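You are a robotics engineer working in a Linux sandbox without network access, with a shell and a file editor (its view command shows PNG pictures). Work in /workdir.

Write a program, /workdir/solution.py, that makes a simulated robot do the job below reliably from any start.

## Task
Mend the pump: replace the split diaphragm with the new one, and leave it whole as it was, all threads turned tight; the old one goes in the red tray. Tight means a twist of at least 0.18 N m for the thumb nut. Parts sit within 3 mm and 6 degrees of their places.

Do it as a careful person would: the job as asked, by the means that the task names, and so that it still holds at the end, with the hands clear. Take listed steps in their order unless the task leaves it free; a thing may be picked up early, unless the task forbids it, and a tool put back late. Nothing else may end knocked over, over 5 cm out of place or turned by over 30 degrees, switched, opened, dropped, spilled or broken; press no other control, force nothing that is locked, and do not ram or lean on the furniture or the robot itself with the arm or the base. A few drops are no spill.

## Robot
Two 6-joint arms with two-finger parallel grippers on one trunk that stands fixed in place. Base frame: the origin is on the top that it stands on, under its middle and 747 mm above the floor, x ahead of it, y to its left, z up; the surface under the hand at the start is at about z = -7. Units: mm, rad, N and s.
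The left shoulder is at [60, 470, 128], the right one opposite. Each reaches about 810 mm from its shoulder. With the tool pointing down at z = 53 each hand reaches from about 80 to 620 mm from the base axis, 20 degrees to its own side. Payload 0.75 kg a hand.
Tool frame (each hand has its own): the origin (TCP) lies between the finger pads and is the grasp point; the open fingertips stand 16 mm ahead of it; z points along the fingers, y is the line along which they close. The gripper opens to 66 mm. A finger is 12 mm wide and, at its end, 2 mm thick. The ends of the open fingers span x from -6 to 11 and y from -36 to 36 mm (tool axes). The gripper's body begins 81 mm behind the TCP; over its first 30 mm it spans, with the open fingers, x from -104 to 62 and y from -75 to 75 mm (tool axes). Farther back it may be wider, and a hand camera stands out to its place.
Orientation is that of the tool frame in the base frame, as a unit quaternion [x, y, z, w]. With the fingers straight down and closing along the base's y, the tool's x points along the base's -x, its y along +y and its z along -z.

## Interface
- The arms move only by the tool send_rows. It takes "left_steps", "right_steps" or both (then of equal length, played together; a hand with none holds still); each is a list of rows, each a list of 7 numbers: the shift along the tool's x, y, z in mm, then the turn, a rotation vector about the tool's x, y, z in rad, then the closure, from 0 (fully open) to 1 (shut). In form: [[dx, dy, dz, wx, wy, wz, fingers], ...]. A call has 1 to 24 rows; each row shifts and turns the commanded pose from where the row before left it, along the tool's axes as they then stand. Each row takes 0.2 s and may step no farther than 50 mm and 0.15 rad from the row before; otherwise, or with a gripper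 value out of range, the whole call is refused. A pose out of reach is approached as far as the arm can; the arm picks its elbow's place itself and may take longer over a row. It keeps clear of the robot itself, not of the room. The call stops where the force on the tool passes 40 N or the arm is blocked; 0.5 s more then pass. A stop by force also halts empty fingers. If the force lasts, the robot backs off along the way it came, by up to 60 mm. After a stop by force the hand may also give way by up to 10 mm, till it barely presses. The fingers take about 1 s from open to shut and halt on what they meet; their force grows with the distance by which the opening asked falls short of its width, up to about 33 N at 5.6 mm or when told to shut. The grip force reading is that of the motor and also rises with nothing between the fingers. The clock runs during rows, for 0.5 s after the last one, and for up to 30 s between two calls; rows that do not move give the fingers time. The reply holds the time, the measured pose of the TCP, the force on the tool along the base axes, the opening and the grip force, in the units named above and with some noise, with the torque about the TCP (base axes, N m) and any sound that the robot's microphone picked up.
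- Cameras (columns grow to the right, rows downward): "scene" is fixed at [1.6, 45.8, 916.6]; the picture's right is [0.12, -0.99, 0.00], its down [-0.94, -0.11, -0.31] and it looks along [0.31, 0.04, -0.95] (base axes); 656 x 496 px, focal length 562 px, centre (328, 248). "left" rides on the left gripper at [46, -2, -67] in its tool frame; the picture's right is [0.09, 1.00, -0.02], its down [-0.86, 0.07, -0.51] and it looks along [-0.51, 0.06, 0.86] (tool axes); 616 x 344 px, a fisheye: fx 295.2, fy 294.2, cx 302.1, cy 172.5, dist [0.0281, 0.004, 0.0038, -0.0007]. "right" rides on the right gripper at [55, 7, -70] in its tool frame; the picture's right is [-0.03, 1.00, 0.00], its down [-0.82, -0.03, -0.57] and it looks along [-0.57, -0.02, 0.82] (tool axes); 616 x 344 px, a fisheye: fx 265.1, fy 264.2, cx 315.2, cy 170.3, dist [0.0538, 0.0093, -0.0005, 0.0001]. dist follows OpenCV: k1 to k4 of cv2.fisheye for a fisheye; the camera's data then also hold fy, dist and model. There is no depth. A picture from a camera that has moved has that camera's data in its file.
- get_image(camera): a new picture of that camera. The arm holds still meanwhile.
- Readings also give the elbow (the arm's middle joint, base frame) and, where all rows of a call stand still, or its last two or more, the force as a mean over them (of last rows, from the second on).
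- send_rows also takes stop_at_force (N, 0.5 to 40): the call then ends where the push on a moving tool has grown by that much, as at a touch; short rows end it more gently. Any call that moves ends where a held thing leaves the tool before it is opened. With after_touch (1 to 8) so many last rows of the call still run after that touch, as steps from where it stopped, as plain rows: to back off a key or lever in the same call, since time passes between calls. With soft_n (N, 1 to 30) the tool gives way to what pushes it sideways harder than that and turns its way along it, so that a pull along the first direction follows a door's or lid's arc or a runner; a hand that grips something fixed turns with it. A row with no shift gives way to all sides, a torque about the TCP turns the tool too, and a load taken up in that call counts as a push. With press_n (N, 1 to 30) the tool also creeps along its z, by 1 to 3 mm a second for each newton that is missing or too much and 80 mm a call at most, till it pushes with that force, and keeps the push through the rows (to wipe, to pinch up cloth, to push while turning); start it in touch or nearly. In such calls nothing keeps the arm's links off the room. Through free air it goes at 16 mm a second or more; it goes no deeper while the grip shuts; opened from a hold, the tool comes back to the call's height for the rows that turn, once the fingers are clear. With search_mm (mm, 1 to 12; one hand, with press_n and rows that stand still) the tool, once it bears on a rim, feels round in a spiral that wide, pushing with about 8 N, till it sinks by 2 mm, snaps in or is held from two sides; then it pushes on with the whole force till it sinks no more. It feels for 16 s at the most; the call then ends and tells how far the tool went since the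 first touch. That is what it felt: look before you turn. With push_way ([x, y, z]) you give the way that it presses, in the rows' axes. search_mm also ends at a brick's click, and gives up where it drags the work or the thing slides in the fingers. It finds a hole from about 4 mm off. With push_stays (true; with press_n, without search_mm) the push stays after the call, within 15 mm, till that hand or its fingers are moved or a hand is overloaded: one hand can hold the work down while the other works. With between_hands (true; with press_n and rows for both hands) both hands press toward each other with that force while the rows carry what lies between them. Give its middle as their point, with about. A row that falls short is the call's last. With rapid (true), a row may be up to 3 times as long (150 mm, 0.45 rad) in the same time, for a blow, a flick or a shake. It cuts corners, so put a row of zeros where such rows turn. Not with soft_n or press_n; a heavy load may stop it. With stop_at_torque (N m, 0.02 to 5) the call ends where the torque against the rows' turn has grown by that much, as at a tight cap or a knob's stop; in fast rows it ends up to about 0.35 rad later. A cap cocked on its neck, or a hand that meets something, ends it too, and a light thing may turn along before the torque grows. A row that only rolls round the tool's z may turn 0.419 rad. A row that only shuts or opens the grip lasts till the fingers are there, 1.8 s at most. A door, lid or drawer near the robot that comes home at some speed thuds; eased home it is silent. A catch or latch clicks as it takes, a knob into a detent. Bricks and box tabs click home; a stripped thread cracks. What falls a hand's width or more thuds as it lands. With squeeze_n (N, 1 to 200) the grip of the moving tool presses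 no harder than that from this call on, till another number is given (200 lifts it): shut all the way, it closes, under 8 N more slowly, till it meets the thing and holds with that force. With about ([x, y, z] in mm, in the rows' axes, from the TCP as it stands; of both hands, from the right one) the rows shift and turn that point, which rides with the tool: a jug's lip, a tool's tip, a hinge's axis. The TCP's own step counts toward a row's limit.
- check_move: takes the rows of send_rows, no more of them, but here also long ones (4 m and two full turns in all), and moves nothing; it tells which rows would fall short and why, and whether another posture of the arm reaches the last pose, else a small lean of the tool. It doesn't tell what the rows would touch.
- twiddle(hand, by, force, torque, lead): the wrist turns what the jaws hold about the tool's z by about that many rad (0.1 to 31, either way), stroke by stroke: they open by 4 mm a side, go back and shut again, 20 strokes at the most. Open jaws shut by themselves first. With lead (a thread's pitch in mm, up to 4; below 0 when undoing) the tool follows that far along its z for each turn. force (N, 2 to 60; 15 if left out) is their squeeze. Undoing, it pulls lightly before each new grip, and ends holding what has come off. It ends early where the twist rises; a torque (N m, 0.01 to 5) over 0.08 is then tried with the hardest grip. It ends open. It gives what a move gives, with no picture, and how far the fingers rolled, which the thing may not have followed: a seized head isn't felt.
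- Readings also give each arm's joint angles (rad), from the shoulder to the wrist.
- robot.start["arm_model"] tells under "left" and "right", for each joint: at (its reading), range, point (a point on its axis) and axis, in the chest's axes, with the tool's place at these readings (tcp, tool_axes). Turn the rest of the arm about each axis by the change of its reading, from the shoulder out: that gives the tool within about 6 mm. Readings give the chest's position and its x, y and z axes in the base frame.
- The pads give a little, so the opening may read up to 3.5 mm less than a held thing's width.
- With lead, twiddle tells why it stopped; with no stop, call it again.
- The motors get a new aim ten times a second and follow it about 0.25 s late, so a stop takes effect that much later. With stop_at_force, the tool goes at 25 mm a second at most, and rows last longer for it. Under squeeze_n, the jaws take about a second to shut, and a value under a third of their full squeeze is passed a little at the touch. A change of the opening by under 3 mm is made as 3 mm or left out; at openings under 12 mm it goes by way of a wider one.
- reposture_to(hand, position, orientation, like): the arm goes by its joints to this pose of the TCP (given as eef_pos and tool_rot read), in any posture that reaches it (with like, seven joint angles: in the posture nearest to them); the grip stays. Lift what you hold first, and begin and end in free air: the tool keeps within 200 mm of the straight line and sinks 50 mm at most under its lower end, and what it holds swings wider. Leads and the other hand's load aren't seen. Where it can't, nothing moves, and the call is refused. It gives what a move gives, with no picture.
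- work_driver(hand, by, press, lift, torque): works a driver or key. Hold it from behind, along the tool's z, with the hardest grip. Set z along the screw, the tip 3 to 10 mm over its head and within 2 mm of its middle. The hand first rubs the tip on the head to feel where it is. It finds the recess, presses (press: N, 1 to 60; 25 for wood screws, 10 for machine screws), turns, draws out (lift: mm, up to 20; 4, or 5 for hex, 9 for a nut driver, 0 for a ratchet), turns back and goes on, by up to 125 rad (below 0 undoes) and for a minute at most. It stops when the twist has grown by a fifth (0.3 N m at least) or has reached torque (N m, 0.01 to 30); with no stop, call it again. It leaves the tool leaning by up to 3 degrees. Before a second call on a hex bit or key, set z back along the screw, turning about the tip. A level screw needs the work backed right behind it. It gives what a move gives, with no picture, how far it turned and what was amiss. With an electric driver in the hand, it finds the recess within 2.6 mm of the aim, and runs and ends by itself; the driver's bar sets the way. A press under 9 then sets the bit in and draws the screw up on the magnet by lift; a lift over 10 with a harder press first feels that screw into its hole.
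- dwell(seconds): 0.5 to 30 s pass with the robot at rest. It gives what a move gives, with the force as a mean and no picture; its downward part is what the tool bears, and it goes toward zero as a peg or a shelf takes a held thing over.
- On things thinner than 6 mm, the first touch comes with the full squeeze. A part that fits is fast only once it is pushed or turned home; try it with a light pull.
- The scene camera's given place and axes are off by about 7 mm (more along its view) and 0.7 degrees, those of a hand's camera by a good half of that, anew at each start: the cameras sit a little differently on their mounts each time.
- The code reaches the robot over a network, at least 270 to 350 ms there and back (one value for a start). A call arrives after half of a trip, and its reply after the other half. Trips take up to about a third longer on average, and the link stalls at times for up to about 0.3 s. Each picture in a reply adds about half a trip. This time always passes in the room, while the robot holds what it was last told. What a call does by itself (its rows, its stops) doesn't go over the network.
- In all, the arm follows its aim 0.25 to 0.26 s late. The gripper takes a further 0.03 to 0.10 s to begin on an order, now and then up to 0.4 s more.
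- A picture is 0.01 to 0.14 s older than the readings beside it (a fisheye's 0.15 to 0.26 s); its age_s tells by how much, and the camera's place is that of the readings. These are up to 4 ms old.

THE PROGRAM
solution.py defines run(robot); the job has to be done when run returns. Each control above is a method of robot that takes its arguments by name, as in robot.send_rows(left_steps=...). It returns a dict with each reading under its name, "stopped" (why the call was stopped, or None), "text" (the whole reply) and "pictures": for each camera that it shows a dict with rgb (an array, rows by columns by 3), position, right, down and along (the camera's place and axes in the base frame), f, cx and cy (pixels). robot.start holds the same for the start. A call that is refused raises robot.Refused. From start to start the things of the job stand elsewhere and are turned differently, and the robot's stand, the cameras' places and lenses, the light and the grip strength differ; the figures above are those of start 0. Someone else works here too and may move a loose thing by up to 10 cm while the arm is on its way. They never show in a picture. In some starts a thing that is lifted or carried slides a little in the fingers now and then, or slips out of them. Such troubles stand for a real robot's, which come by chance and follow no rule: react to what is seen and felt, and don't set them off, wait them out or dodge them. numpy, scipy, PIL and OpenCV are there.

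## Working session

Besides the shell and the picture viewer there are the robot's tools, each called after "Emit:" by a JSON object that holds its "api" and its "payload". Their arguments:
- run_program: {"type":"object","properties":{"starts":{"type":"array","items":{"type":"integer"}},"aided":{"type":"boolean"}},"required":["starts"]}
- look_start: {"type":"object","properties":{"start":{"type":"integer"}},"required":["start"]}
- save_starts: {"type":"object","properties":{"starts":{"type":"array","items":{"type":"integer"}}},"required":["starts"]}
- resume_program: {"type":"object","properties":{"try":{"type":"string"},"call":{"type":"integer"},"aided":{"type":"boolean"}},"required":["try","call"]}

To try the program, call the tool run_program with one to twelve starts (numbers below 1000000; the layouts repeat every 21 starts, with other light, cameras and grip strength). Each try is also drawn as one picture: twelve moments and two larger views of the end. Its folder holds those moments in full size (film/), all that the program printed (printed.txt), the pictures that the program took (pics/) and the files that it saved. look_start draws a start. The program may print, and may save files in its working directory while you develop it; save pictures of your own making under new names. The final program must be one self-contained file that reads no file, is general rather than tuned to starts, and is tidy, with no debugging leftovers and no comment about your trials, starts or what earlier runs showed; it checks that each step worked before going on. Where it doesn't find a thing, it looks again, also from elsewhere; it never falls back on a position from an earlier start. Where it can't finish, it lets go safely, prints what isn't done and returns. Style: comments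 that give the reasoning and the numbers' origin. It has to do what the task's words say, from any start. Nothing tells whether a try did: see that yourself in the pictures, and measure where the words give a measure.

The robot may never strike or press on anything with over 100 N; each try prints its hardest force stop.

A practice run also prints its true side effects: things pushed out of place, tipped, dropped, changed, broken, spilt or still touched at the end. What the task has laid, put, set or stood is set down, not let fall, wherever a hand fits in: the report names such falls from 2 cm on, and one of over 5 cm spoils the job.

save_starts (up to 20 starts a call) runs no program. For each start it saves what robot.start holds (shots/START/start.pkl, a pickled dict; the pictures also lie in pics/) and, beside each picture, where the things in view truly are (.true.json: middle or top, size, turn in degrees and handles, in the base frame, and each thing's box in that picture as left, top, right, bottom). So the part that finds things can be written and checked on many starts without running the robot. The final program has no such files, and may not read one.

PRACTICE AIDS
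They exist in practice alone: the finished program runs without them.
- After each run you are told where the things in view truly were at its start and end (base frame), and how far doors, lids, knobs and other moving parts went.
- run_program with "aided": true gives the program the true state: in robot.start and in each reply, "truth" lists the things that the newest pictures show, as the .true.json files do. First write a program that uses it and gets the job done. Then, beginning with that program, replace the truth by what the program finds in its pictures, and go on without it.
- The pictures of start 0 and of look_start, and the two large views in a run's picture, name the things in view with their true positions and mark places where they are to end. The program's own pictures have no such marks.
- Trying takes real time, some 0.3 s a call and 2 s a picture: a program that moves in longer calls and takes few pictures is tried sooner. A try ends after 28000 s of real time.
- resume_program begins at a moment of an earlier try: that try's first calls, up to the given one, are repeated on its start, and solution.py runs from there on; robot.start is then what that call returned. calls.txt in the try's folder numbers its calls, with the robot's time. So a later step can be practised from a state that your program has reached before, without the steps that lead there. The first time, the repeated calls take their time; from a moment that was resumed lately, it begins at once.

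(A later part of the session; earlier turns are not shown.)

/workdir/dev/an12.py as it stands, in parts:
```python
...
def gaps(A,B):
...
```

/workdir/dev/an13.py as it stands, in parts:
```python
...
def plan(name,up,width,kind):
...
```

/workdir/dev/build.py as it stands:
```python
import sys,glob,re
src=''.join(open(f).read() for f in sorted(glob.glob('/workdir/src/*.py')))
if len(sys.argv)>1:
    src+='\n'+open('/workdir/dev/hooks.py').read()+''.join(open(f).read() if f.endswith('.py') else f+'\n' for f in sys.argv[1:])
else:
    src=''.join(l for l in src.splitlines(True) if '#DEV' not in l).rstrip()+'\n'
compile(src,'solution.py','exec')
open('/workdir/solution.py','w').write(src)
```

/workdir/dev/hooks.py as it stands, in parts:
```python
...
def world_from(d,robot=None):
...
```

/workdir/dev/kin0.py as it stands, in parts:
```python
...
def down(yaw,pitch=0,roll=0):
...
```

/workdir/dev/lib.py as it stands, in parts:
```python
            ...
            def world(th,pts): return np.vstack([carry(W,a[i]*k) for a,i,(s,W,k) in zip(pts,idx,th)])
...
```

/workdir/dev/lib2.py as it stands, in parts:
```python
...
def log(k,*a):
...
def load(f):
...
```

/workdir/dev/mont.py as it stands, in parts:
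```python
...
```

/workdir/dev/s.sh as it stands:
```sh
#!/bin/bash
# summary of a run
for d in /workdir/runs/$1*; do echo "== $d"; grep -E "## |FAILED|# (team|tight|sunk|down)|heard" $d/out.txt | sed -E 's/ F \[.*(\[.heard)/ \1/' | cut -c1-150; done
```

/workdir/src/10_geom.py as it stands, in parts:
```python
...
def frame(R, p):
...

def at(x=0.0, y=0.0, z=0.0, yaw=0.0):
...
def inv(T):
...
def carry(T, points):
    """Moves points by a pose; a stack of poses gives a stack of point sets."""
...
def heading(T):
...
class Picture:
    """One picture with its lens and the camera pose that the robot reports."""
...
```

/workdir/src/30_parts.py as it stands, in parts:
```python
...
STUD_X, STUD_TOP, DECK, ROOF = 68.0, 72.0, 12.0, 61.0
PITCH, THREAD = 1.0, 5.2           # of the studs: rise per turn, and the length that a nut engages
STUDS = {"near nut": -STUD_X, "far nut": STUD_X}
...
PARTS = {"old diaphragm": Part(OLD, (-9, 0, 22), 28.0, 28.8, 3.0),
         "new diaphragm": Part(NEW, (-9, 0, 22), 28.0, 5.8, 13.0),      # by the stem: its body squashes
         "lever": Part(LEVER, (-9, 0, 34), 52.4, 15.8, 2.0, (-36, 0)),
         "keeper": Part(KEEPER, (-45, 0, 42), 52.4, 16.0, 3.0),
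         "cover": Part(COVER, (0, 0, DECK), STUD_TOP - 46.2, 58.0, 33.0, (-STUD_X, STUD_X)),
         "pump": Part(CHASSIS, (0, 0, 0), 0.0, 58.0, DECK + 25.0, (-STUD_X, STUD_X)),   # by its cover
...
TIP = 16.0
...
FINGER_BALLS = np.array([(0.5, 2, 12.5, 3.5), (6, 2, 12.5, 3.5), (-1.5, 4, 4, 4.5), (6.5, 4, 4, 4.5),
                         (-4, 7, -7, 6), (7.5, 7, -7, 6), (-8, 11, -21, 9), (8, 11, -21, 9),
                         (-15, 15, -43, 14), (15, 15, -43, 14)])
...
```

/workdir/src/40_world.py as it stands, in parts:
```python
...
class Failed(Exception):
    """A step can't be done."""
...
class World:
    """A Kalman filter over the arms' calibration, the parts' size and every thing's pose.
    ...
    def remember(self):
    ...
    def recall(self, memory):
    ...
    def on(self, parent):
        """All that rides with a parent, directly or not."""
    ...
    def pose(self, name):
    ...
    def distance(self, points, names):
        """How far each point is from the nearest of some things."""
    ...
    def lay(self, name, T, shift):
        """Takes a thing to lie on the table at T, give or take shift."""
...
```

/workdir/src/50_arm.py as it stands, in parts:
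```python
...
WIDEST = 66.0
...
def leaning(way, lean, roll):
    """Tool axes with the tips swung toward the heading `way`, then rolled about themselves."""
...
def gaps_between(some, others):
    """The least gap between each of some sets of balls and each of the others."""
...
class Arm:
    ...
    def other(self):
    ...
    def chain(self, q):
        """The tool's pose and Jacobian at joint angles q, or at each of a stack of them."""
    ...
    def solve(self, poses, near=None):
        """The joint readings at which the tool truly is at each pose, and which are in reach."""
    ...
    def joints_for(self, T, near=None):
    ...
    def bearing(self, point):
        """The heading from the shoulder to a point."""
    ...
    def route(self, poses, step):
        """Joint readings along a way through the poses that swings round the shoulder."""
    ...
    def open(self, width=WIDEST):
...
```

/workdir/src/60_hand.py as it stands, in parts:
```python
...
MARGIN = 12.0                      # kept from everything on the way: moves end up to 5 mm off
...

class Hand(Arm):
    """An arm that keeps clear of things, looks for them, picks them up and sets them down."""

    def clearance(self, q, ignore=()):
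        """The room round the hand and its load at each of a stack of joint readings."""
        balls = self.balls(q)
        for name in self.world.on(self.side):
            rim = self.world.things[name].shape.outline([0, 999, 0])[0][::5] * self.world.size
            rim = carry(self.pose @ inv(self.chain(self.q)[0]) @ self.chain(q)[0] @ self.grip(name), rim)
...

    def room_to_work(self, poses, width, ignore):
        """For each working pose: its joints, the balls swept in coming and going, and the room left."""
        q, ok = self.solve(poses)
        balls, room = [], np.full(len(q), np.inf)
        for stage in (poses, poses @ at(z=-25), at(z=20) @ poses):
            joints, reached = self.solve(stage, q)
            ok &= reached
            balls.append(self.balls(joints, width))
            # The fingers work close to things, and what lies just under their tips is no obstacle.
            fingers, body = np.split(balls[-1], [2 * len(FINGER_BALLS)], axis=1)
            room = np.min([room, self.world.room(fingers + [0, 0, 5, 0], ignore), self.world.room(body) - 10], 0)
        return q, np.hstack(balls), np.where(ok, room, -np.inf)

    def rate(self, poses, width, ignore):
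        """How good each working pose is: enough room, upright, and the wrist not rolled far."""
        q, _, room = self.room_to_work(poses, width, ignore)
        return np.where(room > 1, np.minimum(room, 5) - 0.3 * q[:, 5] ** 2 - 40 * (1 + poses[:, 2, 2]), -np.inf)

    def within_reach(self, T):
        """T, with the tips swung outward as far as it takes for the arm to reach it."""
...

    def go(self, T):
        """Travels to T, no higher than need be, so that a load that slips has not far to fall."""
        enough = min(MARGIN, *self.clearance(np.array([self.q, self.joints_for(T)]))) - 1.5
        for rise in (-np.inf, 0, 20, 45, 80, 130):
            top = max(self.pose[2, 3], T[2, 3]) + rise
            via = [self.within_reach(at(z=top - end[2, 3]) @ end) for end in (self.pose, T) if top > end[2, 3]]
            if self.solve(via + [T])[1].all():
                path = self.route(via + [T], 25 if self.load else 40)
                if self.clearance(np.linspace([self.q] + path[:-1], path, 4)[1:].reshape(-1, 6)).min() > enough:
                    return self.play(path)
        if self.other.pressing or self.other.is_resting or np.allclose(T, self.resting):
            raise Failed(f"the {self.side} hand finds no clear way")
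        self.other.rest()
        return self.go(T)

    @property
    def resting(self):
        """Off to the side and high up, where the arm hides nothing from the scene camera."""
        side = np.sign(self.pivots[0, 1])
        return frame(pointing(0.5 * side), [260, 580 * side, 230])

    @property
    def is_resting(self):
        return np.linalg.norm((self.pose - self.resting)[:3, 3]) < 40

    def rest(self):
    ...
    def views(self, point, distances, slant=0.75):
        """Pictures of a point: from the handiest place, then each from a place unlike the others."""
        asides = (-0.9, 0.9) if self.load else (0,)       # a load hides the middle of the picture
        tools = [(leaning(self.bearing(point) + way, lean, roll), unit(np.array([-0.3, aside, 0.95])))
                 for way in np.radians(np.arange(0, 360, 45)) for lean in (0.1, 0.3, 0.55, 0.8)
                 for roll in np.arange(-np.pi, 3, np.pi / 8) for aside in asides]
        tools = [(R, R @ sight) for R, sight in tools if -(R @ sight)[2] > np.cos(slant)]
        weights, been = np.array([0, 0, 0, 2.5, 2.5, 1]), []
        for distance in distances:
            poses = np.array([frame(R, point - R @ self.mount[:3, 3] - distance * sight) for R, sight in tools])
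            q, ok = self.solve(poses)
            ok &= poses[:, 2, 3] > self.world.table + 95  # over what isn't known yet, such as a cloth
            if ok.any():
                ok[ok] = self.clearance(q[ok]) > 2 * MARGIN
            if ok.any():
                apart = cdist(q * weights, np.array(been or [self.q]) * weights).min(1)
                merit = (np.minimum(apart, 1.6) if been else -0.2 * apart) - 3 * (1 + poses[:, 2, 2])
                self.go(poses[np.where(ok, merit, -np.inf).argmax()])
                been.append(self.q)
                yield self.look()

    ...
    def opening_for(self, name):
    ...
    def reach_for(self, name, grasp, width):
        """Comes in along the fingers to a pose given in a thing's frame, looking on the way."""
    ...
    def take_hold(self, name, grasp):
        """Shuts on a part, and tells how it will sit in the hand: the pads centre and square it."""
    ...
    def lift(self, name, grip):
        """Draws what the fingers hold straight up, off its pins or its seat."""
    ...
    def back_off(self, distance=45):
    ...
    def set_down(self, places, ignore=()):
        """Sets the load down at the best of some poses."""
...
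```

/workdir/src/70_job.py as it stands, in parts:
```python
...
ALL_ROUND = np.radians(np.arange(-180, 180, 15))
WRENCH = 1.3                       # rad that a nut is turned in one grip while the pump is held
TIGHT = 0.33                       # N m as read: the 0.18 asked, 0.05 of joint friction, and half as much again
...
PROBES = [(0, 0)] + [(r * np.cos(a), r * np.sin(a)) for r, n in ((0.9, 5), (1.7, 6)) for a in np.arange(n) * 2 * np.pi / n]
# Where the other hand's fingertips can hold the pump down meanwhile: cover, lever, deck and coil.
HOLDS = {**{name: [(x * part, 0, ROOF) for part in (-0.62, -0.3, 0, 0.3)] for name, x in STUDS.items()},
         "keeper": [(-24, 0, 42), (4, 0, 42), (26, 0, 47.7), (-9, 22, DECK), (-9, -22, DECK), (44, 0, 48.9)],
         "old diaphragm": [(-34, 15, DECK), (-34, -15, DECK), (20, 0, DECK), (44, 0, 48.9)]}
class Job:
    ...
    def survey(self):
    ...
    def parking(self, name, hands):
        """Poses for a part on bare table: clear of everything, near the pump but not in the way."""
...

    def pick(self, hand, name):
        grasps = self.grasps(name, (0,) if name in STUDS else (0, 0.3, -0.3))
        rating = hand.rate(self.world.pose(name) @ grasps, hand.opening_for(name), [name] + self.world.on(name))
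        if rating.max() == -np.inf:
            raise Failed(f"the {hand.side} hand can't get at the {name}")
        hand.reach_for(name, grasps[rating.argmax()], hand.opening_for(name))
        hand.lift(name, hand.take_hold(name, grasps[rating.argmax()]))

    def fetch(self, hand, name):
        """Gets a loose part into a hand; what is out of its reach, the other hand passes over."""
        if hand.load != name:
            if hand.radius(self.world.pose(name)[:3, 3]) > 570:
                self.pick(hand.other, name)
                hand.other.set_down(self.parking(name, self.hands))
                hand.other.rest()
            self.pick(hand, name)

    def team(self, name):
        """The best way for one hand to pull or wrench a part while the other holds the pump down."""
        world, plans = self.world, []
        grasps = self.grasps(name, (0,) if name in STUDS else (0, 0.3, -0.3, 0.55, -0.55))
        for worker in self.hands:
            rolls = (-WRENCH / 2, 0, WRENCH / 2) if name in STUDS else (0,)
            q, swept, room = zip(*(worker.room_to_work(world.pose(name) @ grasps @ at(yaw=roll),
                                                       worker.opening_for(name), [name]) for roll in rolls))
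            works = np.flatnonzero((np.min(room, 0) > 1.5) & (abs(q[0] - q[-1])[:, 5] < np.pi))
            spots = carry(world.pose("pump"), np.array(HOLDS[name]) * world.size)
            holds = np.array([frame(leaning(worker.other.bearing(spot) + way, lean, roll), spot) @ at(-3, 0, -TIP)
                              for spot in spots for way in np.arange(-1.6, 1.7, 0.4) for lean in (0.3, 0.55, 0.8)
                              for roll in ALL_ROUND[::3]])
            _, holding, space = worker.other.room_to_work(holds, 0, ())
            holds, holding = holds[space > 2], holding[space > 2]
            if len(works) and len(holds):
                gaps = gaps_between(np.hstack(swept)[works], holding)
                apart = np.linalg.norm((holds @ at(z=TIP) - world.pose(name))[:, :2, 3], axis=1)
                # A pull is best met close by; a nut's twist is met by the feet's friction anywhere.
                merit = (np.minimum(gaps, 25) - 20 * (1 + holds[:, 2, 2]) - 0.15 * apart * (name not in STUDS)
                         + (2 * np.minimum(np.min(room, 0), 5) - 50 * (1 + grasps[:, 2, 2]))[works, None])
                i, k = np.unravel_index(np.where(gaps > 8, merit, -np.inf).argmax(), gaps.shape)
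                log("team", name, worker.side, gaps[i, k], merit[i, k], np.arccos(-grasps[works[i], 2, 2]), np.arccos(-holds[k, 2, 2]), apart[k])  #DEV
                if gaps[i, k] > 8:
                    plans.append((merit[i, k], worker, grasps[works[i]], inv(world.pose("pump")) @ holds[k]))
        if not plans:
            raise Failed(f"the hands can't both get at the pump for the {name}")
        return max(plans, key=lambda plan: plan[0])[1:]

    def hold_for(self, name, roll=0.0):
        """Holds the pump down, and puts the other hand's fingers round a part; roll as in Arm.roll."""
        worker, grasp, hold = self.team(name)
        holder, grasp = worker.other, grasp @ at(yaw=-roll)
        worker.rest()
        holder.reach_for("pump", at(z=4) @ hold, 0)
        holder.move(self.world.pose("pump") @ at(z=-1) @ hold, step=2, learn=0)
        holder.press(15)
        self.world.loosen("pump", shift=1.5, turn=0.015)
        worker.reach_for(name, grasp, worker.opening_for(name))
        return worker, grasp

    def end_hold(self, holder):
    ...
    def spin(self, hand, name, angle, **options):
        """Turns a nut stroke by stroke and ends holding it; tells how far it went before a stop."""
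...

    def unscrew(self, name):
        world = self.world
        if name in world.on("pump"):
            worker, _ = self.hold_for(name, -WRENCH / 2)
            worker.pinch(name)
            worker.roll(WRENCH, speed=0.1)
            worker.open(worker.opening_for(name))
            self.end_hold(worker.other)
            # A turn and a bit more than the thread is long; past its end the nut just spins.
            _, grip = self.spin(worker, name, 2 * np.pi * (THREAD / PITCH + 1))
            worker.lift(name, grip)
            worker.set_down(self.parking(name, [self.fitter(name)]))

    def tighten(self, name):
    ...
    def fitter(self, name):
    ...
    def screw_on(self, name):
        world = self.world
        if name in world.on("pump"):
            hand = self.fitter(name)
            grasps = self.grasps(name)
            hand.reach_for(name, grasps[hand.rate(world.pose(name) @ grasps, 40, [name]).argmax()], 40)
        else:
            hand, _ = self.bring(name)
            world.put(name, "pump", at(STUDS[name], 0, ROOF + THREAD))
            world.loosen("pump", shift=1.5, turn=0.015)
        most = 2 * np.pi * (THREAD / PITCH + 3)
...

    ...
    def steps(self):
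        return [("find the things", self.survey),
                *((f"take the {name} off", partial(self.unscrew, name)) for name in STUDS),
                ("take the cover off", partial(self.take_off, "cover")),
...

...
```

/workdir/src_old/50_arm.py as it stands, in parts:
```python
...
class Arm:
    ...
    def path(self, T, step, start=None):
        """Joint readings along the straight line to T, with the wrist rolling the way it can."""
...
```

```bash
cd /workdir; grep -v -E "miss|nut" runs/033*/out.txt | sed -E 's/ F \[.*//' | cut -c1-170
```

```text
0 ## STEP 0 find the things t 0 cpu 0
1 5.5s l fold_away<survey 24 [257.6 578.9 230.3]
2 6.8s l fold_away<survey 2 [257.2 580.1 230. ]
3 12.5s r fold_away<survey 24 [ 257.9 -578.5  229.9]
4 13.8s r fold_away<survey 2 [ 257.4 -579.5  229.9]
5 # search 0.48 [494.  90.] -102.0
5 # search 0.63 [220.  36.] -74.0
5 # search 0.47 [494.  90.] -102.0
5 # search 0.78 [372. -30.] -122.0
5 # search 0.78 [296. 302.] -90.0
6 21.3s l open<find 2 [257.2 580.1 229.9]
7 26.4s l go<views 21 [218.3  42.7 152.1]
8    see cover 0.99 |u| 1.8 at [221.3  34.2   4. ] yaw -74.2 tilt 0.0 in pump [ 0.  0. 12.] s 0.964 | err [-4.7  2.2  0.8] tilt 0 yaw -74.0
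9 28.7s l open<calibrate 2 [212.   41.7 158.5]
11 31.9s l go<views 7 [206.9 227.6 114.9]
12    see fingers 1.00 |u| 2.1 
13 35.0s l open<calibrate 2 [207.5 230.2 115.1]
15 37.7s l go<views 5 [110.5 189.2 117.4]
16    see fingers 0.96 |u| 1.3 
17 40.6s l go<views 7 [212.7  64.3 186.3]
18    see cover 0.98 |u| 1.2 at [220.9  31.2   4.8] yaw -74.4 tilt 0.0 in pump [ 0.  0. 12.] s 0.956 | err [-5.1 -0.8  1.4] tilt 0 yaw -74.0
19 46.9s l go<views 24 [219.5  28.2 146.9]
20    see cover 0.99 |u| 2.8 at [220.8  32.1   6.8] yaw -74.1 tilt 0.0 in pump [ 0.  0. 12.] s 0.937 | err [-5.2  0.1  2.9] tilt 0 yaw -74.0
21 53.3s l go<views 24 [214.5  37.7 134.4]
22 56.6s l go<views 12 [213.1  40.5 130.6]
23    see cover 0.85 |u| 1.5 at [221.2  32.1   5.5] yaw -74.2 tilt 0.0 in pump [ 0.  0. 12.] s 0.936 | err [-4.8  0.1  1.6] tilt 0 yaw -74.0
24 60.5s l go<views 12 [211.8   5.9 165. ]
25    see cover 0.99 |u| 1.7 at [220.9  32.4   6.3] yaw -74.5 tilt 0.0 in pump [ 0.  0. 12.] s 0.935 | err [-5.1  0.4  2.4] tilt 0 yaw -74.0
26 66.8s l go<views 24 [217.1  42.1 138.3]
27 69.5s l go<views 9 [219.   52.5 129.5]
28    see cover 0.88 |u| 0.7 at [221.2  32.5   5.9] yaw -74.6 tilt 0.0 in pump [ 0.  0. 12.] s 0.937 | err [-4.8  0.5  2.1] tilt 0 yaw -74.0
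29 73.2s l go<views 11 [219.1  -0.9 142.8]
30    see cover 0.98 |u| 2.3 at [221.4  32.1   5.2] yaw -74.6 tilt 0.0 in pump [ 0.  0. 12.] s 0.937 | err [-4.6  0.1  1.4] tilt 0 yaw -74.0
31 79.5s l go<rest 24 [338.1 510.9 210.2]
32 82.0s l go<rest 8 [260.5 579.7 227.7]
33 83.6s r open<calibrate 2 [ 258.  -579.7  228.9]
35 89.6s r go<views 21 [ 240.3 -133.1  105.1]
36    see fingers 0.93 |u| 2.3 
37 91.8s r open<calibrate 2 [ 240.3 -133.1  105.1]
39 94.5s r go<views 5 [145.  -97.7  99.1]
40    see fingers 0.90 |u| 0.6 
41 97.2s r go<views 6 [226.   13.9 170.6]
42    see cover 0.81 |u| 1.4 at [222.4  33.3   5.5] yaw -74.5 tilt 0.0 in pump [ 0.  0. 12.] s 0.937 | err [-3.6  1.3  1.6] tilt 0 yaw -74.0
43 103.6s r go<views 24 [210.6  14.7 134.3]
44    see cover 0.99 |u| 2.5 at [223.7  33.2   5.5] yaw -74.2 tilt 0.0 in pump [ 0.  0. 12.] s 0.936 | err [-2.3  1.2  1.7] tilt 0 yaw -74.0
45 110.0s r go<views 24 [207.3  27.6 122.2]
46 113.8s r go<views 15 [204.3  35.3 116.8]
47    see cover 0.82 |u| 1.7 at [224.3  33.3   6. ] yaw -74.0 tilt 0.0 in pump [ 0.  0. 12.] s 0.936 | err [-1.7  1.3  2.1] tilt 0 yaw -74.0
48 120.1s r go<views 24 [227.3  27.2 150.8]
49 122.0s r go<views 5 [228.6  25.4 155.9]
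50    see cover 0.84 |u| 0.9 at [224.7  33.6   5. ] yaw -73.9 tilt 0.0 in pump [ 0.  0. 12.] s 0.937 | err [-1.3  1.6  1.1] tilt 0 yaw -74.0
51 128.3s r go<views 24 [224.5  34.2 129.5]
52 131.5s r go<views 11 [221.7  35.2 102.5]
53    see cover 0.47 |u| 1.2 at [225.4  33.3   5.1] yaw -73.6 tilt 0.0 in pump [ 0.  0. 12.] s 0.937 | err [-0.6  1.3  1.2] tilt 0 yaw -74.0
53    see cover 0.47 |u| 2.1 at [225.1  33.    5.2] yaw -73.9 tilt 0.0 in pump [ 0.  0. 12.] s 0.937 | err [-0.9  1.   1.3] tilt 0 yaw -74.0
53 # search 0.34 [246.7  35.6] -57.94
53    see cover 0.07 |u| 2.5 at [242.5  39.9   4.9] yaw -57.8 tilt 0.0 in pump [ 0.  0. 12.] s 0.936 | err [16.5  7.9  1. ] tilt 0 yaw -74.0
53 # search 0.22 [164.7  43.6] -133.94
53    see cover 0.03 |u| 3.5 at [164.2  47.5   4.9] yaw -133.6 tilt 0.0 in pump [ 0.  0. 12.] s 0.936 | err [-61.8  15.5   1.1] tilt 0 yaw -74.0
53 # search 0.2 [196.7  25.6] -101.94
53    see cover 0.03 |u| 0.6 at [195.5  31.3   4.8] yaw -101.7 tilt 0.0 in pump [ 0.  0. 12.] s 0.936 | err [-30.5  -0.7   0.9] tilt 0 yaw -74.0
54 139.7s r go<views 24 [225.    8.2 137.4]
55 142.2s r go<views 8 [224.    0.4 143.7]
56    see cover 0.91 |u| 1.0 at [225.8  33.3   5.1] yaw -73.6 tilt 0.0 in pump [ 0.  0. 12.] s 0.937 | err [-0.2  1.3  1.2] tilt 0 yaw -74.0
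57 148.3s r go<rest 23 [ 265.6 -579.5  233. ]
57 # search 0.45 [500.  86.] -102.0
57 # search 0.78 [378. -32.] -122.0
57 # search 0.77 [302. 300.] -90.0
57 ## END t 148.3 cpu 15
```

```bash
cd /workdir && python3 - <<'E'
s=open('src/60_hand.py').read()
s=s.replace('''                apart = cdist(q * weights, np.array(been or [self.q]) * weights).min(1)
                merit = (np.minimum(apart, 1.6) if been else -0.2 * apart) - 3 * (1 + poses[:, 2, 2])
''','''                merit = -0.2 * abs(q - self.q)[:, 5] - 3 * (1 + poses[:, 2, 2])
                if been:
                    merit += np.minimum(cdist(q * weights, np.array(been) * weights).min(1), 1.5)
''')
open('src/60_hand.py','w').write(s)
E
python3 dev/build.py "RESUME='033_start0/ck_1.pkl';MAXFAIL=1"
```

```text
(no output)
```

Emit:
{"api": "resume_program", "payload": {"try": "033_start0", "call": 57, "aided": true}}

```text
start 0: the program ran to its end; ended at 148 s after 0 calls; force stops 0; side effects: none; picture: runs/034_start0/film.png
truly, at the start (base frame, mm): air pump middle [225.0, 37.0, 27.0], turned -74.0 degrees; pump cover middle [226.0, 32.0, 27.0], turned -74.0 degrees; new diaphragm middle [301.0, 301.0, 4.0], turned 143.0 degrees; thumb nut middle [208.0, 93.0, 57.0], turned -32.0 degrees; thumb nut middle [244.0, -30.0, 58.0], turned -79.0 degrees; scrap top [379.0, -33.0, -3.0], turned 60.0 degrees; red tray middle [379.0, -33.0, 3.0], turned 60.0 degrees; air pump leaflet middle [590.0, 83.0, 126.0], turned -101.0 degrees; spares board middle [410.0, 329.0, -3.0], turned -56.0 degrees; teal t-shirt middle [294.0, -407.0, 28.0], its own corners (two of the hem, then the upper outer ends) [[305.0, -472.0, -6.0], [270.0, -411.0, -6.0], [329.0, -307.0, -6.0],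 [338.0, -393.0, -6.0]], the middle of its top edge [319.0, -397.0, 70.0], 17% lying open
truly, at the end (base frame, mm): air pump middle [225.0, 37.0, 27.0], turned -74.0 degrees; pump cover middle [226.0, 32.0, 27.0], turned -74.0 degrees; new diaphragm middle [301.0, 301.0, 4.0], turned 143.0 degrees; thumb nut middle [208.0, 93.0, 57.0], turned -32.0 degrees; thumb nut middle [244.0, -30.0, 58.0], turned -79.0 degrees; scrap top [379.0, -33.0, -3.0], turned 60.0 degrees; teal t-shirt middle [294.0, -407.0, 28.0], its own corners (two of the hem, then the upper outer ends) [[305.0, -472.0, -6.0], [270.0, -411.0, -6.0], [329.0, -307.0, -6.0], [338.0, -393.0, -6.0]], the middle of its top edge [319.0, -397.0, 70.0], 17% lying open; orange towel middle [527.0, 546.0, 14.0], its own corners [[439.0, 575.0, -6.0], [459.0, 478.0, -6.0], [515.0, 425.0, -4.0], [634.0, 597.0, -6.0]], 23% lying open; spares board middle [410.0, 329.0, -3.0], turned -56.0 degrees; temple leaflet middle [153.0, -945.0, 126.0], turned -103.0 degrees; sponge filter leaflet middle [352.0, -992.0, 126.0], turned -103.0 degrees
57 the hands can't both get at the pump for the near nut
halted
```

```bash
cd /workdir; dev/s.sh 034; grep -v -E "miss" runs/034*/out.txt | tail -25 | cut -c1-170
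```

```text
== /workdir/runs/034_start0
57 ## STEP 1 take the near nut off t 0 cpu 0
57 # team near nut left -49.33 -40.23 0.0 0.3 101.42
57 # FAILED the hands can't both get at the pump for the near nut
57 ## END t 0 cpu 3
57 ## STEP 1 take the near nut off t 0 cpu 0
57 # team near nut left -49.33 -40.23 0.0 0.3 101.42
57 # FAILED the hands can't both get at the pump for the near nut
57 ## END t 0 cpu 3
```

```bash
cd /workdir/dev && cat > an21.py <<'E'
from lib2 import *
n,i,d,v=pickle.load(open('/workdir/runs/033_start0/ck_1.pkl','rb')); job=Job.__new__(Job); vars(job).update(v); world=job.world=world_from(d); job.hands=list(world.arms.values())
for name in STUDS:
  grasps=job.grasps(name)
  for worker in job.hands:
    rolls = (-WRENCH / 2, 0, WRENCH / 2)
    q, swept, room = zip(*(worker.room_to_work(world.pose(name) @ grasps @ at(yaw=roll), worker.opening_for(name), [name]) for roll in rolls))
    works = np.flatnonzero((np.min(room, 0) > 1.5) & (abs(q[0] - q[-1])[:, 5] < np.pi)); print(name,worker.side,len(works))
    if not len(works): continue
    for sp in HOLDS[name]+[(-STUDS[name],0,75)]:
        spot=carry(world.pose('pump'),np.array(sp)*world.size)
        K=[(way,lean,roll) for way in np.arange(-1.6, 1.7, 0.4) for lean in (0.3, 0.55, 0.8,1.0) for roll in ALL_ROUND[::3]]
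        holds=np.array([frame(leaning(worker.other.bearing(spot) + way, lean, roll), spot) @ at(-3, 0, -TIP) for way,lean,roll in K])
        _, holding, space = worker.other.room_to_work(holds, 0, ()); ok=space>2
        if ok.any():
            g=gaps_between(np.hstack(swept)[works],holding[ok]); print('   ',sp,(space>-np.inf).sum(),ok.sum(),g.max().round(),np.array(K)[ok][g.max(0).argmax()])
        else: print('   ',sp,space.max())
E
python3 an21.py
```

```text
near nut left 18
    (42.16, 0, 61.0) 229 54 -16.0 [-1.2   0.8  -1.57]
    (20.4, 0, 61.0) 230 142 4.0 [0.8  0.55 2.36]
    (-0.0, 0, 61.0) 230 140 -10.0 [1.2  0.55 2.36]
    (-20.4, 0, 61.0) 233 144 -19.0 [ 0.8   0.8  -3.14]
    (68.0, 0, 75) 232 92 34.0 [ 0.4   0.55 -3.14]
near nut right 0
far nut left 18
    (-42.16, 0, 61.0) 222 130 12.0 [-1.2   0.8   1.57]
    (-20.4, 0, 61.0) 233 144 -0.0 [-1.2   0.8   1.57]
    (0.0, 0, 61.0) 230 140 -14.0 [-1.6   0.55  2.36]
    (20.4, 0, 61.0) 230 142 -21.0 [-1.6   0.8   1.57]
    (-68.0, 0, 75) 182 114 30.0 [-1.2   0.8   1.57]
far nut right 18
    (-42.16, 0, 61.0) 214 65 10.0 [ 1.2   0.8  -1.57]
    (-20.4, 0, 61.0) 217 149 3.0 [-0.4   0.55 -2.36]
    (0.0, 0, 61.0) 218 149 -10.0 [-0.    0.55 -2.36]
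    (20.4, 0, 61.0) 223 149 -19.0 [-0.4   0.55 -3.14]
    (-68.0, 0, 75) 214 155 52.0 [ 0.8   0.8  -3.14]
```

```bash
cd /workdir && python3 - <<'E'
s=open('src/70_job.py').read()
s=s.replace('''# Where the other hand's fingertips can hold the pump down meanwhile: cover, lever, deck and coil.
HOLDS = {**{name: [(x * part, 0, ROOF) for part in (-0.62, -0.3, 0, 0.3)] for name, x in STUDS.items()},''','''# Where the other hand's fingertips can hold the pump down meanwhile: other nut, lever, deck or coil.
HOLDS = {**{name: [(-x, 0, ROOF + 13)] for name, x in STUDS.items()},''')
s=s.replace('''    def unscrew(self, name):
        world = self.world
        if name in world.on("pump"):
            worker, _ = self.hold_for(name, -WRENCH / 2)
            worker.pinch(name)
            worker.roll(WRENCH, speed=0.1)
            worker.open(worker.opening_for(name))
            self.end_hold(worker.other)
            # A turn and a bit more than the thread is long; past its end the nut just spins.
            _, grip = self.spin(worker, name, 2 * np.pi * (THREAD / PITCH + 1))
            worker.lift(name, grip)
            worker.set_down(self.parking(name, [self.fitter(name)]))
''','''    def slacken(self, name):
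        """A tight nut would take the light pump round with it, so that is held."""
        worker, _ = self.hold_for(name, -WRENCH / 2)
        worker.pinch(name)
        worker.roll(WRENCH, speed=0.1)
        worker.open(worker.opening_for(name))
        worker.back_off()
        self.end_hold(worker.other)

    def unscrew(self, name):
        if name in self.world.on("pump"):
            hand = self.fitter(name)
            self.approach(hand, name)
            # A turn more than the thread is long; past its end the nut just spins.
            _, grip = self.spin(hand, name, 2 * np.pi * (THREAD / PITCH + 1))
            hand.lift(name, grip)
            hand.set_down(self.parking(name, [hand]))
''')
s=s.replace('''    def pick(self, hand, name):
        grasps''','''    def approach(self, hand, name):
        """Puts a hand's open fingers round a part; returns the grasp."""
        grasps''')
s=s.replace('''        hand.reach_for(name, grasps[rating.argmax()], hand.opening_for(name))
        hand.lift(name, hand.take_hold(name, grasps[rating.argmax()]))
''','''        hand.other.rest()
        hand.reach_for(name, grasps[rating.argmax()], hand.opening_for(name))
        return grasps[rating.argmax()]

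    def pick(self, hand, name):
        hand.lift(name, hand.take_hold(name, self.approach(hand, name)))
''')
s=s.replace('''                hand.other.set_down(self.parking(name, self.hands))
                hand.other.rest()
            self.pick''','''                hand.other.set_down(self.parking(name, self.hands))
            self.pick''').replace('''            hand.other.set_down(self.parking(name, self.hands))
            hand.other.rest()
''','''            hand.other.set_down(self.parking(name, self.hands))
''').replace('''                hand.other.rest()
                self.pick(hand, name)''','''                self.pick(hand, name)''')
s=s.replace('''            grasps = self.grasps(name)
            hand.reach_for(name, grasps[hand.rate(world.pose(name) @ grasps, 40, [name]).argmax()], 40)
''','''            self.approach(hand, name)
''')
s=s.replace('''                *((f"take the {name} off", partial(self.unscrew''','''                *((f"slacken the {name}", partial(self.slacken, name)) for name in STUDS),
                *((f"take the {name} off", partial(self.unscrew''')
s=s.replace('worker.side, gaps[i, k], merit','worker.side, gaps[i, k], gaps.max(), merit')
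open('src/70_job.py','w').write(s)
E
cat > dev/dry.py <<'E'
# kinematic dry run: perfect arm, perfect vision
from lib2 import *
import lib2
class R:
    class Refused(Exception): pass
def setup(k,shift=None):
    d=sorted(glob.glob(f'/workdir/runs/03[12]_start{k}'))[-1]; L=load(d+'/log.pkl'); r=R(); r.start=L[0][2]
    for x in (r.start,L[-1][2]):
        for p in x['pictures'].values(): p['rgb']=cv2.imdecode(p['rgb'],1)
    job=Job(r); job.overview=lambda:Picture(L[-1][2],'scene')
    T={t['name']:t for x in L for t in x[2].get('truth') or [] if 'centre' in t}
    if 'pump cover' in T: job.world.x[job.world.where['size']]=T['pump cover']['size'][0]/160
    return job
STAT={'rows':0,'pics':0}
def setq(a,q): a.q=a.aim=np.array(q); a.read=a.chain(a.q)[0]
def play(a,path,learn=0): STAT['rows']+=len(path)+6; setq(a,path[-1])
def look(a):
    STAT['pics']+=1
def opn(a,width=WIDEST):
    a.closure=1-width/WIDEST; a.width=width
def pinch(a,name): a.closure=1; a.width=PARTS[name].across*a.world.size
def roll(a,angle,speed=0,**o):
    setq(a,a.q+angle*a.rolling); a.twist=.4; STAT['n']=STAT.get('n',0)+abs(angle)*bool(o); st=STAT['n']>30
    assert abs(a.q[5])<a.limits[5,1],'roll limit'
    if st: STAT['n']=0
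    return {'stopped':st}
def press(a,f): a.pressing=f>0; a.heard+='snap'*(f>17)
for n,f in dict(play=play,look=look,open=opn,pinch=pinch,roll=roll,press=press,touch_down=lambda a,m:True).items(): setattr(Hand,n,f)
World.see=lambda *a:1.0; World.see_fingers=lambda *a:True; World.recognise=lambda *a,**k:True
def go(k,seed=0):
    job=setup(k); t=time.time(); out=[]; STAT.update(rows=0,pics=0)
    def lg(kind,*a):
        if kind=='team': out.append(f"{a[0][:4]}:{a[1][0]}{a[3]:.0f}")
        if kind=='move pump': out.append(str(a))
    lib2.log=lg
    for i,(title,step) in enumerate(job.steps()):
        try: step()
        except Failed as e:
            import traceback; out.append(f"FAIL {title}: {e} "+'<'.join(f.name for f in traceback.extract_tb(e.__traceback__)[:0:-1])); break
        if i==0:
            if seed:
                g=np.random.default_rng(seed*100+k); w=job.world; P=w.pose('pump')
                while 1:
                    a=g.uniform(0,6.3); w.lay('pump',at(*g.uniform(40,100)*np.array([np.cos(a),np.sin(a)]))@P@at(yaw=g.uniform(-.5,.5)),1)
                    if w.distance(carry(w.pose('pump'),[[x,0,10] for x in range(-60,61,20)]),['tray','leaflet','stand','new diaphragm']).min()>45: break
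            P=job.world.pose('pump'); out.append(f"{P[:2,3].round()} {np.degrees(heading(P)):.0f}")
    print(k,*out,STAT['rows']//5,STAT['pics'],'%.0fs'%(time.time()-t),flush=True); return job
if __name__=='__main__':
    for k in eval(sys.argv[1]): go(k,int(sys.argv[2]) if len(sys.argv)>2 else 0)
E
cd dev; export OMP_NUM_THREADS=1 OPENBLAS_NUM_THREADS=1; (timeout 560 python3 dry.py "range(0,20,2)" > /tmp/d0 2>&1 & timeout 560 python3 dry.py "range(1,20,2)" > /tmp/d1 2>&1; wait); cat /tmp/d0 /tmp/d1
```

```text
0 [220.  36.] -74 near:l34 far :l14 far :r44 keep:l55 keep:r11 FAIL take the lever out: there is no room to set the lever down set_down<take_off 275 67 21s
2 [228.  40.] -82 near:l34 far :l-5 far :r31 FAIL take the far nut off: there is no room to set the far nut down set_down<unscrew 183 48 14s
4 [330.  84.] -82 near:l31 far :l-39 far :r62 keep:l36 keep:r-10 old :l4 old :r-5 FAIL take the old diaphragm out: the hands can't both get at the pump for the old diaphragm team<hold_for<take_off 271 69 17s
6 [358.  64.] -82 near:l28 far :l-46 far :r50 keep:l29 keep:r0 old :l18 old :r-3 FAIL run the far nut down: the right hand can't get at the far nut approach<pick<fetch<bring<screw_on 526 126 19s
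8 FAIL find the things: the right camera does not show the pump calibrate<survey 43 11 7s
10 [232. 118.] -98 near:l26 far :l-29 far :r21 FAIL slacken the far nut: the left hand finds no clear way go<rest<end_hold<slacken 118 25 11s
12 [280.  48.] -10 near:l3 near:r-39 FAIL slacken the near nut: the hands can't both get at the pump for the near nut team<hold_for<slacken 65 17 11s
14 [242. 170.] -14 near:l22 far :l30 FAIL slacken the far nut: the right hand finds no clear way go<rest<end_hold<slacken 121 25 11s
16 [280.  50.] -94 near:l19 far :l-21 far :r15 FAIL take the far nut off: there is no room to set the far nut down set_down<unscrew 176 49 13s
18 [250.  54.] -74 near:l40 far :l-2 far :r55 FAIL take the far nut off: there is no room to set the far nut down set_down<unscrew 190 49 13s
1 [202. 202.] -54 near:l42 FAIL slacken the far nut: the hands can't both get at the pump for the far nut team<hold_for<slacken 102 21 12s
3 [272.  74.] -166 near:l47 FAIL slacken the near nut: the right hand finds no clear way go<rest<end_hold<slacken 89 21 12s
5 [338.  94.] -86 near:l-4 FAIL slacken the near nut: the hands can't both get at the pump for the near nut team<hold_for<slacken 63 17 11s
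7 [278.  62.] -102 near:l12 far :l-23 far :r10 keep:l40 keep:r6 FAIL take the lever out: there is no room to set the lever down set_down<take_off 284 67 19s
9 [158.  74.] -78 near:l50 far :l-6 far :r30 FAIL take the cover off: the left hand finds no clear way go<set_down<take_off 196 54 13s
11 [372.  86.] -66 near:l27 far :l-45 FAIL slacken the far nut: the hands can't both get at the pump for the far nut team<hold_for<slacken 93 21 11s
13 [222. 114.] -74 near:l40 far :l-18 far :r48 FAIL slacken the far nut: the left hand finds no clear way go<rest<end_hold<slacken 122 25 12s
15 [342.  74.] -154 near:l51 FAIL slacken the near nut: the right hand finds no clear way go<rest<end_hold<slacken 86 21 11s
17 [220.  56.] -74 near:l51 far :l7 far :r53 FAIL take the far nut off: there is no room to set the far nut down set_down<unscrew 180 49 12s
19 [218. 122.] -82 near:l40 far :l-21 far :r45 FAIL slacken the far nut: the left hand finds no clear way go<rest<end_hold<slacken 119 25 12s
```

```bash
cd /workdir && python3 - <<'E'
s=open('src/60_hand.py').read()
a=s.index('    def room_to_work'); b=s.index('    def rate(')
s=s[:a]+'''    def room_to_work(self, poses, width, ignore):
        """For each working pose: its joints, its balls, and the room there and on the way in and out."""
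        q, ok = self.solve(poses)
        ok &= self.solve(at(z=20) @ poses, q)[1]
        balls, room = self.balls(q, width), np.full(len(q), -np.inf)
        if ok.any():
            fingers, body = (swept(some, poses[ok], (15, 30, 50), (15, 30))
                             for some in np.split(balls[ok], [2 * len(FINGER_BALLS)], axis=1))
            # The fingers work close to things, and what lies just under their tips is no obstacle.
            room[ok] = np.minimum(self.world.room(fingers + [0, 0, 5, 0], ignore), self.world.room(body) - 8)
        return q, balls, room

'''+s[b:]
s=s.replace('''class Hand(Arm):''','''def swept(balls, poses, backs, rises):
    """Balls together with copies of them drawn back along the fingers, and raised."""
    shifts = [0 * poses[:, :3, 2]] + [-back * poses[:, :3, 2] for back in backs] + [[[0, 0, rise]] for rise in rises]
    return np.hstack([balls + np.pad(shift, ((0, 0), (0, 1)))[:, None] for shift in shifts])


class Hand(Arm):''')
a=s.index('    def go(self'); b=s.index('    @property\n    def resting')
s=s[:a]+'''    def go(self, T, polite=False):
        """Travels to T, no higher than need be, so that a load that slips has not far to fall."""
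        ends = self.pose, T
        enough = min(MARGIN, *self.clearance(np.array([self.q, self.joints_for(T)]))) - 1.5
        top = max(end[2, 3] for end in ends)
        detours = [[]] + [[at(z=top + rise - end[2, 3]) @ end for end in ends if top + rise > end[2, 3]]
                          for rise in (0, 20, 45, 80)]
        # Near the other hand there is no room to turn, so it may have to step aside first.
        asides = [at(130 * np.cos(way), 130 * np.sin(way), rise) for rise in (30, 110) for way in np.arange(8) * np.pi / 4]
        detours += [[aside @ end for end in some] for aside in asides for some in (ends[:1], ends[1:], ends)]
        for via in detours:
            via = [self.within_reach(stop) for stop in via] + [T]
            q, ok = self.solve(via)
            if ok.all() and self.clearance(q).min() > enough:
                path = self.route(via, 25 if self.load else 40)
                if self.clearance(np.linspace([self.q] + path[:-1], path, 4)[1:].reshape(-1, 6)).min() > enough:
                    return self.play(path)
        if polite or self.other.pressing or self.other.is_resting:
            raise Failed(f"the {self.side} hand finds no clear way")
        self.other.go(self.other.resting, polite=True)
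        return self.go(T, polite=True)

'''+s[b:]
open('src/60_hand.py','w').write(s)
s=open('src/70_job.py').read()
a=s.index('    def team(self'); b=s.index('    def hold_for')
s=s[:a]+'''    def team(self, name):
        """The best way for one hand to pull or wrench a part while the other holds the pump down."""
        world, plans, is_nut = self.world, [], name in STUDS
        grasps = self.grasps(name, (0,) if is_nut else (0, 0.3, -0.3, 0.55, -0.55))
        poses = world.pose(name) @ grasps
        for worker in self.hands:
            q, balls, room = zip(*(worker.room_to_work(poses @ at(yaw=roll), worker.opening_for(name), [name])
                                   for roll in ((-WRENCH / 2, 0, WRENCH / 2) if is_nut else (0,))))
            works = np.flatnonzero((np.min(room, 0) > 1.5) & (abs(q[0] - q[-1])[:, 5] < np.pi))
            holds = np.array([frame(leaning(worker.other.bearing(spot) + way, lean, roll), spot) @ at(-3, 0, -TIP)
                              for spot in carry(world.pose("pump"), np.array(HOLDS[name]) * world.size)
                              for way in np.arange(-2, 2.1, 0.4) for lean in (0.3, 0.55, 0.8)
                              for roll in ALL_ROUND[::2]])
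            _, holding, space = worker.other.room_to_work(holds, 0, ())
            holds, holding = holds[space > 2], holding[space > 2]
            if len(works) and len(holds):
                gaps = gaps_between(swept(np.hstack(balls)[works], poses[works], (35, 70), () if is_nut else (30, 60)),
                                    swept(holding, holds, (50,), ()))
                apart = np.linalg.norm((holds @ at(z=TIP) - world.pose(name))[:, :2, 3], axis=1)
                # Upright hands are best, and a pull is best met close by.
                merit = (np.minimum(gaps, 25) - 20 * (1 + holds[:, 2, 2]) - 0.15 * apart
                         + (2 * np.minimum(np.min(room, 0), 5) - 50 * (1 + grasps[:, 2, 2]))[works, None])
                i, k = np.unravel_index(np.where(gaps > 8, merit, -np.inf).argmax(), gaps.shape)
                log("team", name, worker.side, gaps[i, k], gaps.max(), merit[i, k], np.arccos(-grasps[works[i], 2, 2]), np.arccos(-holds[k, 2, 2]), apart[k])  #DEV
                if gaps[i, k] > 8:
                    plans.append((merit[i, k], worker, grasps[works[i]], inv(world.pose("pump")) @ holds[k]))
        if not plans:
            raise Failed(f"the hands can't both get at the pump for the {name}")
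        return max(plans, key=lambda plan: plan[0])[1:]

'''+s[b:]
s=s.replace('WRENCH = 1.3 ','WRENCH = 1.0 ')
open('src/70_job.py','w').write(s)
E
cat > dev/an22.py <<'E'
from dry import *
job=setup(17); job.survey(); w=job.world
for n in ('tray','leaflet','new diaphragm'): w.lay(n,at(-900),1)
w.x[w.where['size']]=0.94
for pos in eval(sys.argv[1]):
  for yaw in (-160,-125,-90,-55,-20):
    w.lay('pump',at(*pos,0,np.radians(yaw)),1); m=w.remember(); out=[]; t=time.time()
    lib2.log=lambda k,*a: out.append(f"{a[1][0]}{a[3]:.0f}"+(f"({a[7]:.0f})" if 'nut' not in a[0] else '')) if k=='team' and a[3]>0 else 0
    for n in ('near nut','far nut','keeper','old diaphragm'):
        for o in {'keeper':('near nut','far nut','cover'),'old diaphragm':('keeper','lever')}.get(n,()): w.things.pop(o)
        out.append('| '+n[:4])
        try: job.team(n)
        except Failed: pass
    w.recall(m); print(pos,yaw,*out,'%.0fs'%(time.time()-t),flush=True)
E
cd dev; export OMP_NUM_THREADS=1 OPENBLAS_NUM_THREADS=1; (timeout 570 python3 an22.py "((190,0),(190,70),(190,140),(190,200))" > /tmp/d0 2>&1 & timeout 570 python3 an22.py "((270,0),(270,70),(270,140),(350,70))" > /tmp/d1 2>&1; wait); cat /tmp/d0 /tmp/d1
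```

```text
(190, 0) -160 | near l30 r22 | far  l47 r34 | keep l58(64) r50(65) | old  l32(47) r22(28) 19s
(190, 0) -125 | near l32 r50 | far  l25 r11 | keep l50(64) r31(65) | old  l22(27) r22(27) 18s
(190, 0) -90 | near l36 r17 | far  l10 r12 | keep l64(66) r12(47) | old  l28(47) r21(30) 20s
(190, 0) -55 | near l51 | far  l41 r49 | keep l68(64) r36(65) | old  l41(52) r15(51) 20s
(190, 0) -20 | near l42 r4 | far  l27 r49 | keep l57(65) r52(69) | old  l30(53) r28(52) 19s
(190, 70) -160 | near l32 | far  l23 r14 | keep l62(64) r31(68) | old  l36(47) r22(28) 17s
(190, 70) -125 | near l33 | far  l1 r3 | keep l50(65) r7(17) | old  l18(29) r22(27) 18s
(190, 70) -90 | near l40 | far  r18 | keep l71(64) r13(37) | old  l39(53) r21(30) 21s
(190, 70) -55 | near l48 | far  l28 r49 | keep l69(65) r13(42) | old  l37(47) r22(28) 23s
(190, 70) -20 | near l52 | far  l47 r49 | keep l60(65) r72(65) | old  l32(53) r39(48) 18s
(190, 140) -160 | near l50 | far  l1 | keep l58(49) r8(23) | old  l28(47) r21(28) 11s
(190, 140) -125 | near l34 | far  | keep l59(65) r7(17) | old  l15(48) r22(26) 11s
(190, 140) -90 | near l33 | far  r27 | keep l68(64) r4(20) | old  l36(53) r21(26) 11s
(190, 140) -55 | near l48 | far  r49 | keep l55(65) r13(37) | old  l18(53) r22(26) 11s
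(190, 140) -20 | near l52 | far  l28 | keep l67(65) | old  l39(51) r12(28) 11s
(190, 200) -160 | near l46 | far  | keep l67(69) | old  l34(52) r18(27) 5s
(190, 200) -125 | near l34 | far  | keep l50(65) | old  l11(51) r16(27) 6s
(190, 200) -90 | near l33 | far  | keep l54(64) | old  l30(47) r21(26) 5s
(190, 200) -55 | near l48 | far  | keep l47(65) | old  l2(50) r17(25) 5s
(190, 200) -20 | near l28 | far  | keep l67(68) | old  l41(51) r6(29) 5s
(270, 0) -160 | near l50 r49 | far  l42 | keep l68(65) r68(48) | old  l35(53) r36(53) 21s
(270, 0) -125 | near l43 r49 | far  l3 | keep l59(64) r29(81) | old  l35(47) r22(47) 20s
(270, 0) -90 | near l46 r19 | far  r33 | keep l69(65) r25(85) | old  l37(53) r23(51) 21s
(270, 0) -55 | near l47 | far  l9 r49 | keep l75(65) r35(37) | old  l42(47) r24(27) 22s
(270, 0) -20 | near l53 | far  l49 r50 | keep l64(64) r62(45) | old  l36(47) r40(53) 22s
(270, 70) -160 | near l52 | far  l4 | keep l61(65) r2(23) | old  l34(47) r12(27) 17s
(270, 70) -125 | near l42 | far  | keep l64(64) r11(38) | old  l36(47) r22(27) 18s
(270, 70) -90 | near l45 | far  r33 | keep l68(65) r9(37) | old  l36(53) r21(30) 23s
(270, 70) -55 | near l47 | far  l20 r50 | keep l64(49) r14(42) | old  l32(47) r24(28) 18s
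(270, 70) -20 | near l52 | far  l45 | keep l76(65) r72(44) | old  l43(51) r41(52) 18s
(270, 140) -160 | near l51 | far  | keep l60(66) | old  l23(47) r18(30) 9s
(270, 140) -125 | near l42 | far  | keep l62(64) | old  l35(51) r22(27) 9s
(270, 140) -90 | near l45 | far  | keep l76(65) | old  l44(51) r20(26) 9s
(270, 140) -55 | near l43 | far  | keep l52(64) r6(21) | old  l18(47) r13(30) 9s
(270, 140) -20 | near l31 | far  l35 | keep l66(69) | old  l34(53) r14(29) 8s
(350, 70) -160 | near l49 | far  | keep l47(65) | old  l20(29) r17(26) 13s
(350, 70) -125 | near l31 | far  | keep l67(68) r8(23) | old  l41(51) r22(30) 13s
(350, 70) -90 | near l47 | far  r46 | keep l67(65) | old  l33(52) r18(25) 13s
(350, 70) -55 | near l42 | far  | keep l68(65) | old  l35(53) r22(28) 11s
(350, 70) -20 | near l27 | far  l15 | keep l72(64) r23(70) | old  l41(51) r18(25) 12s
```

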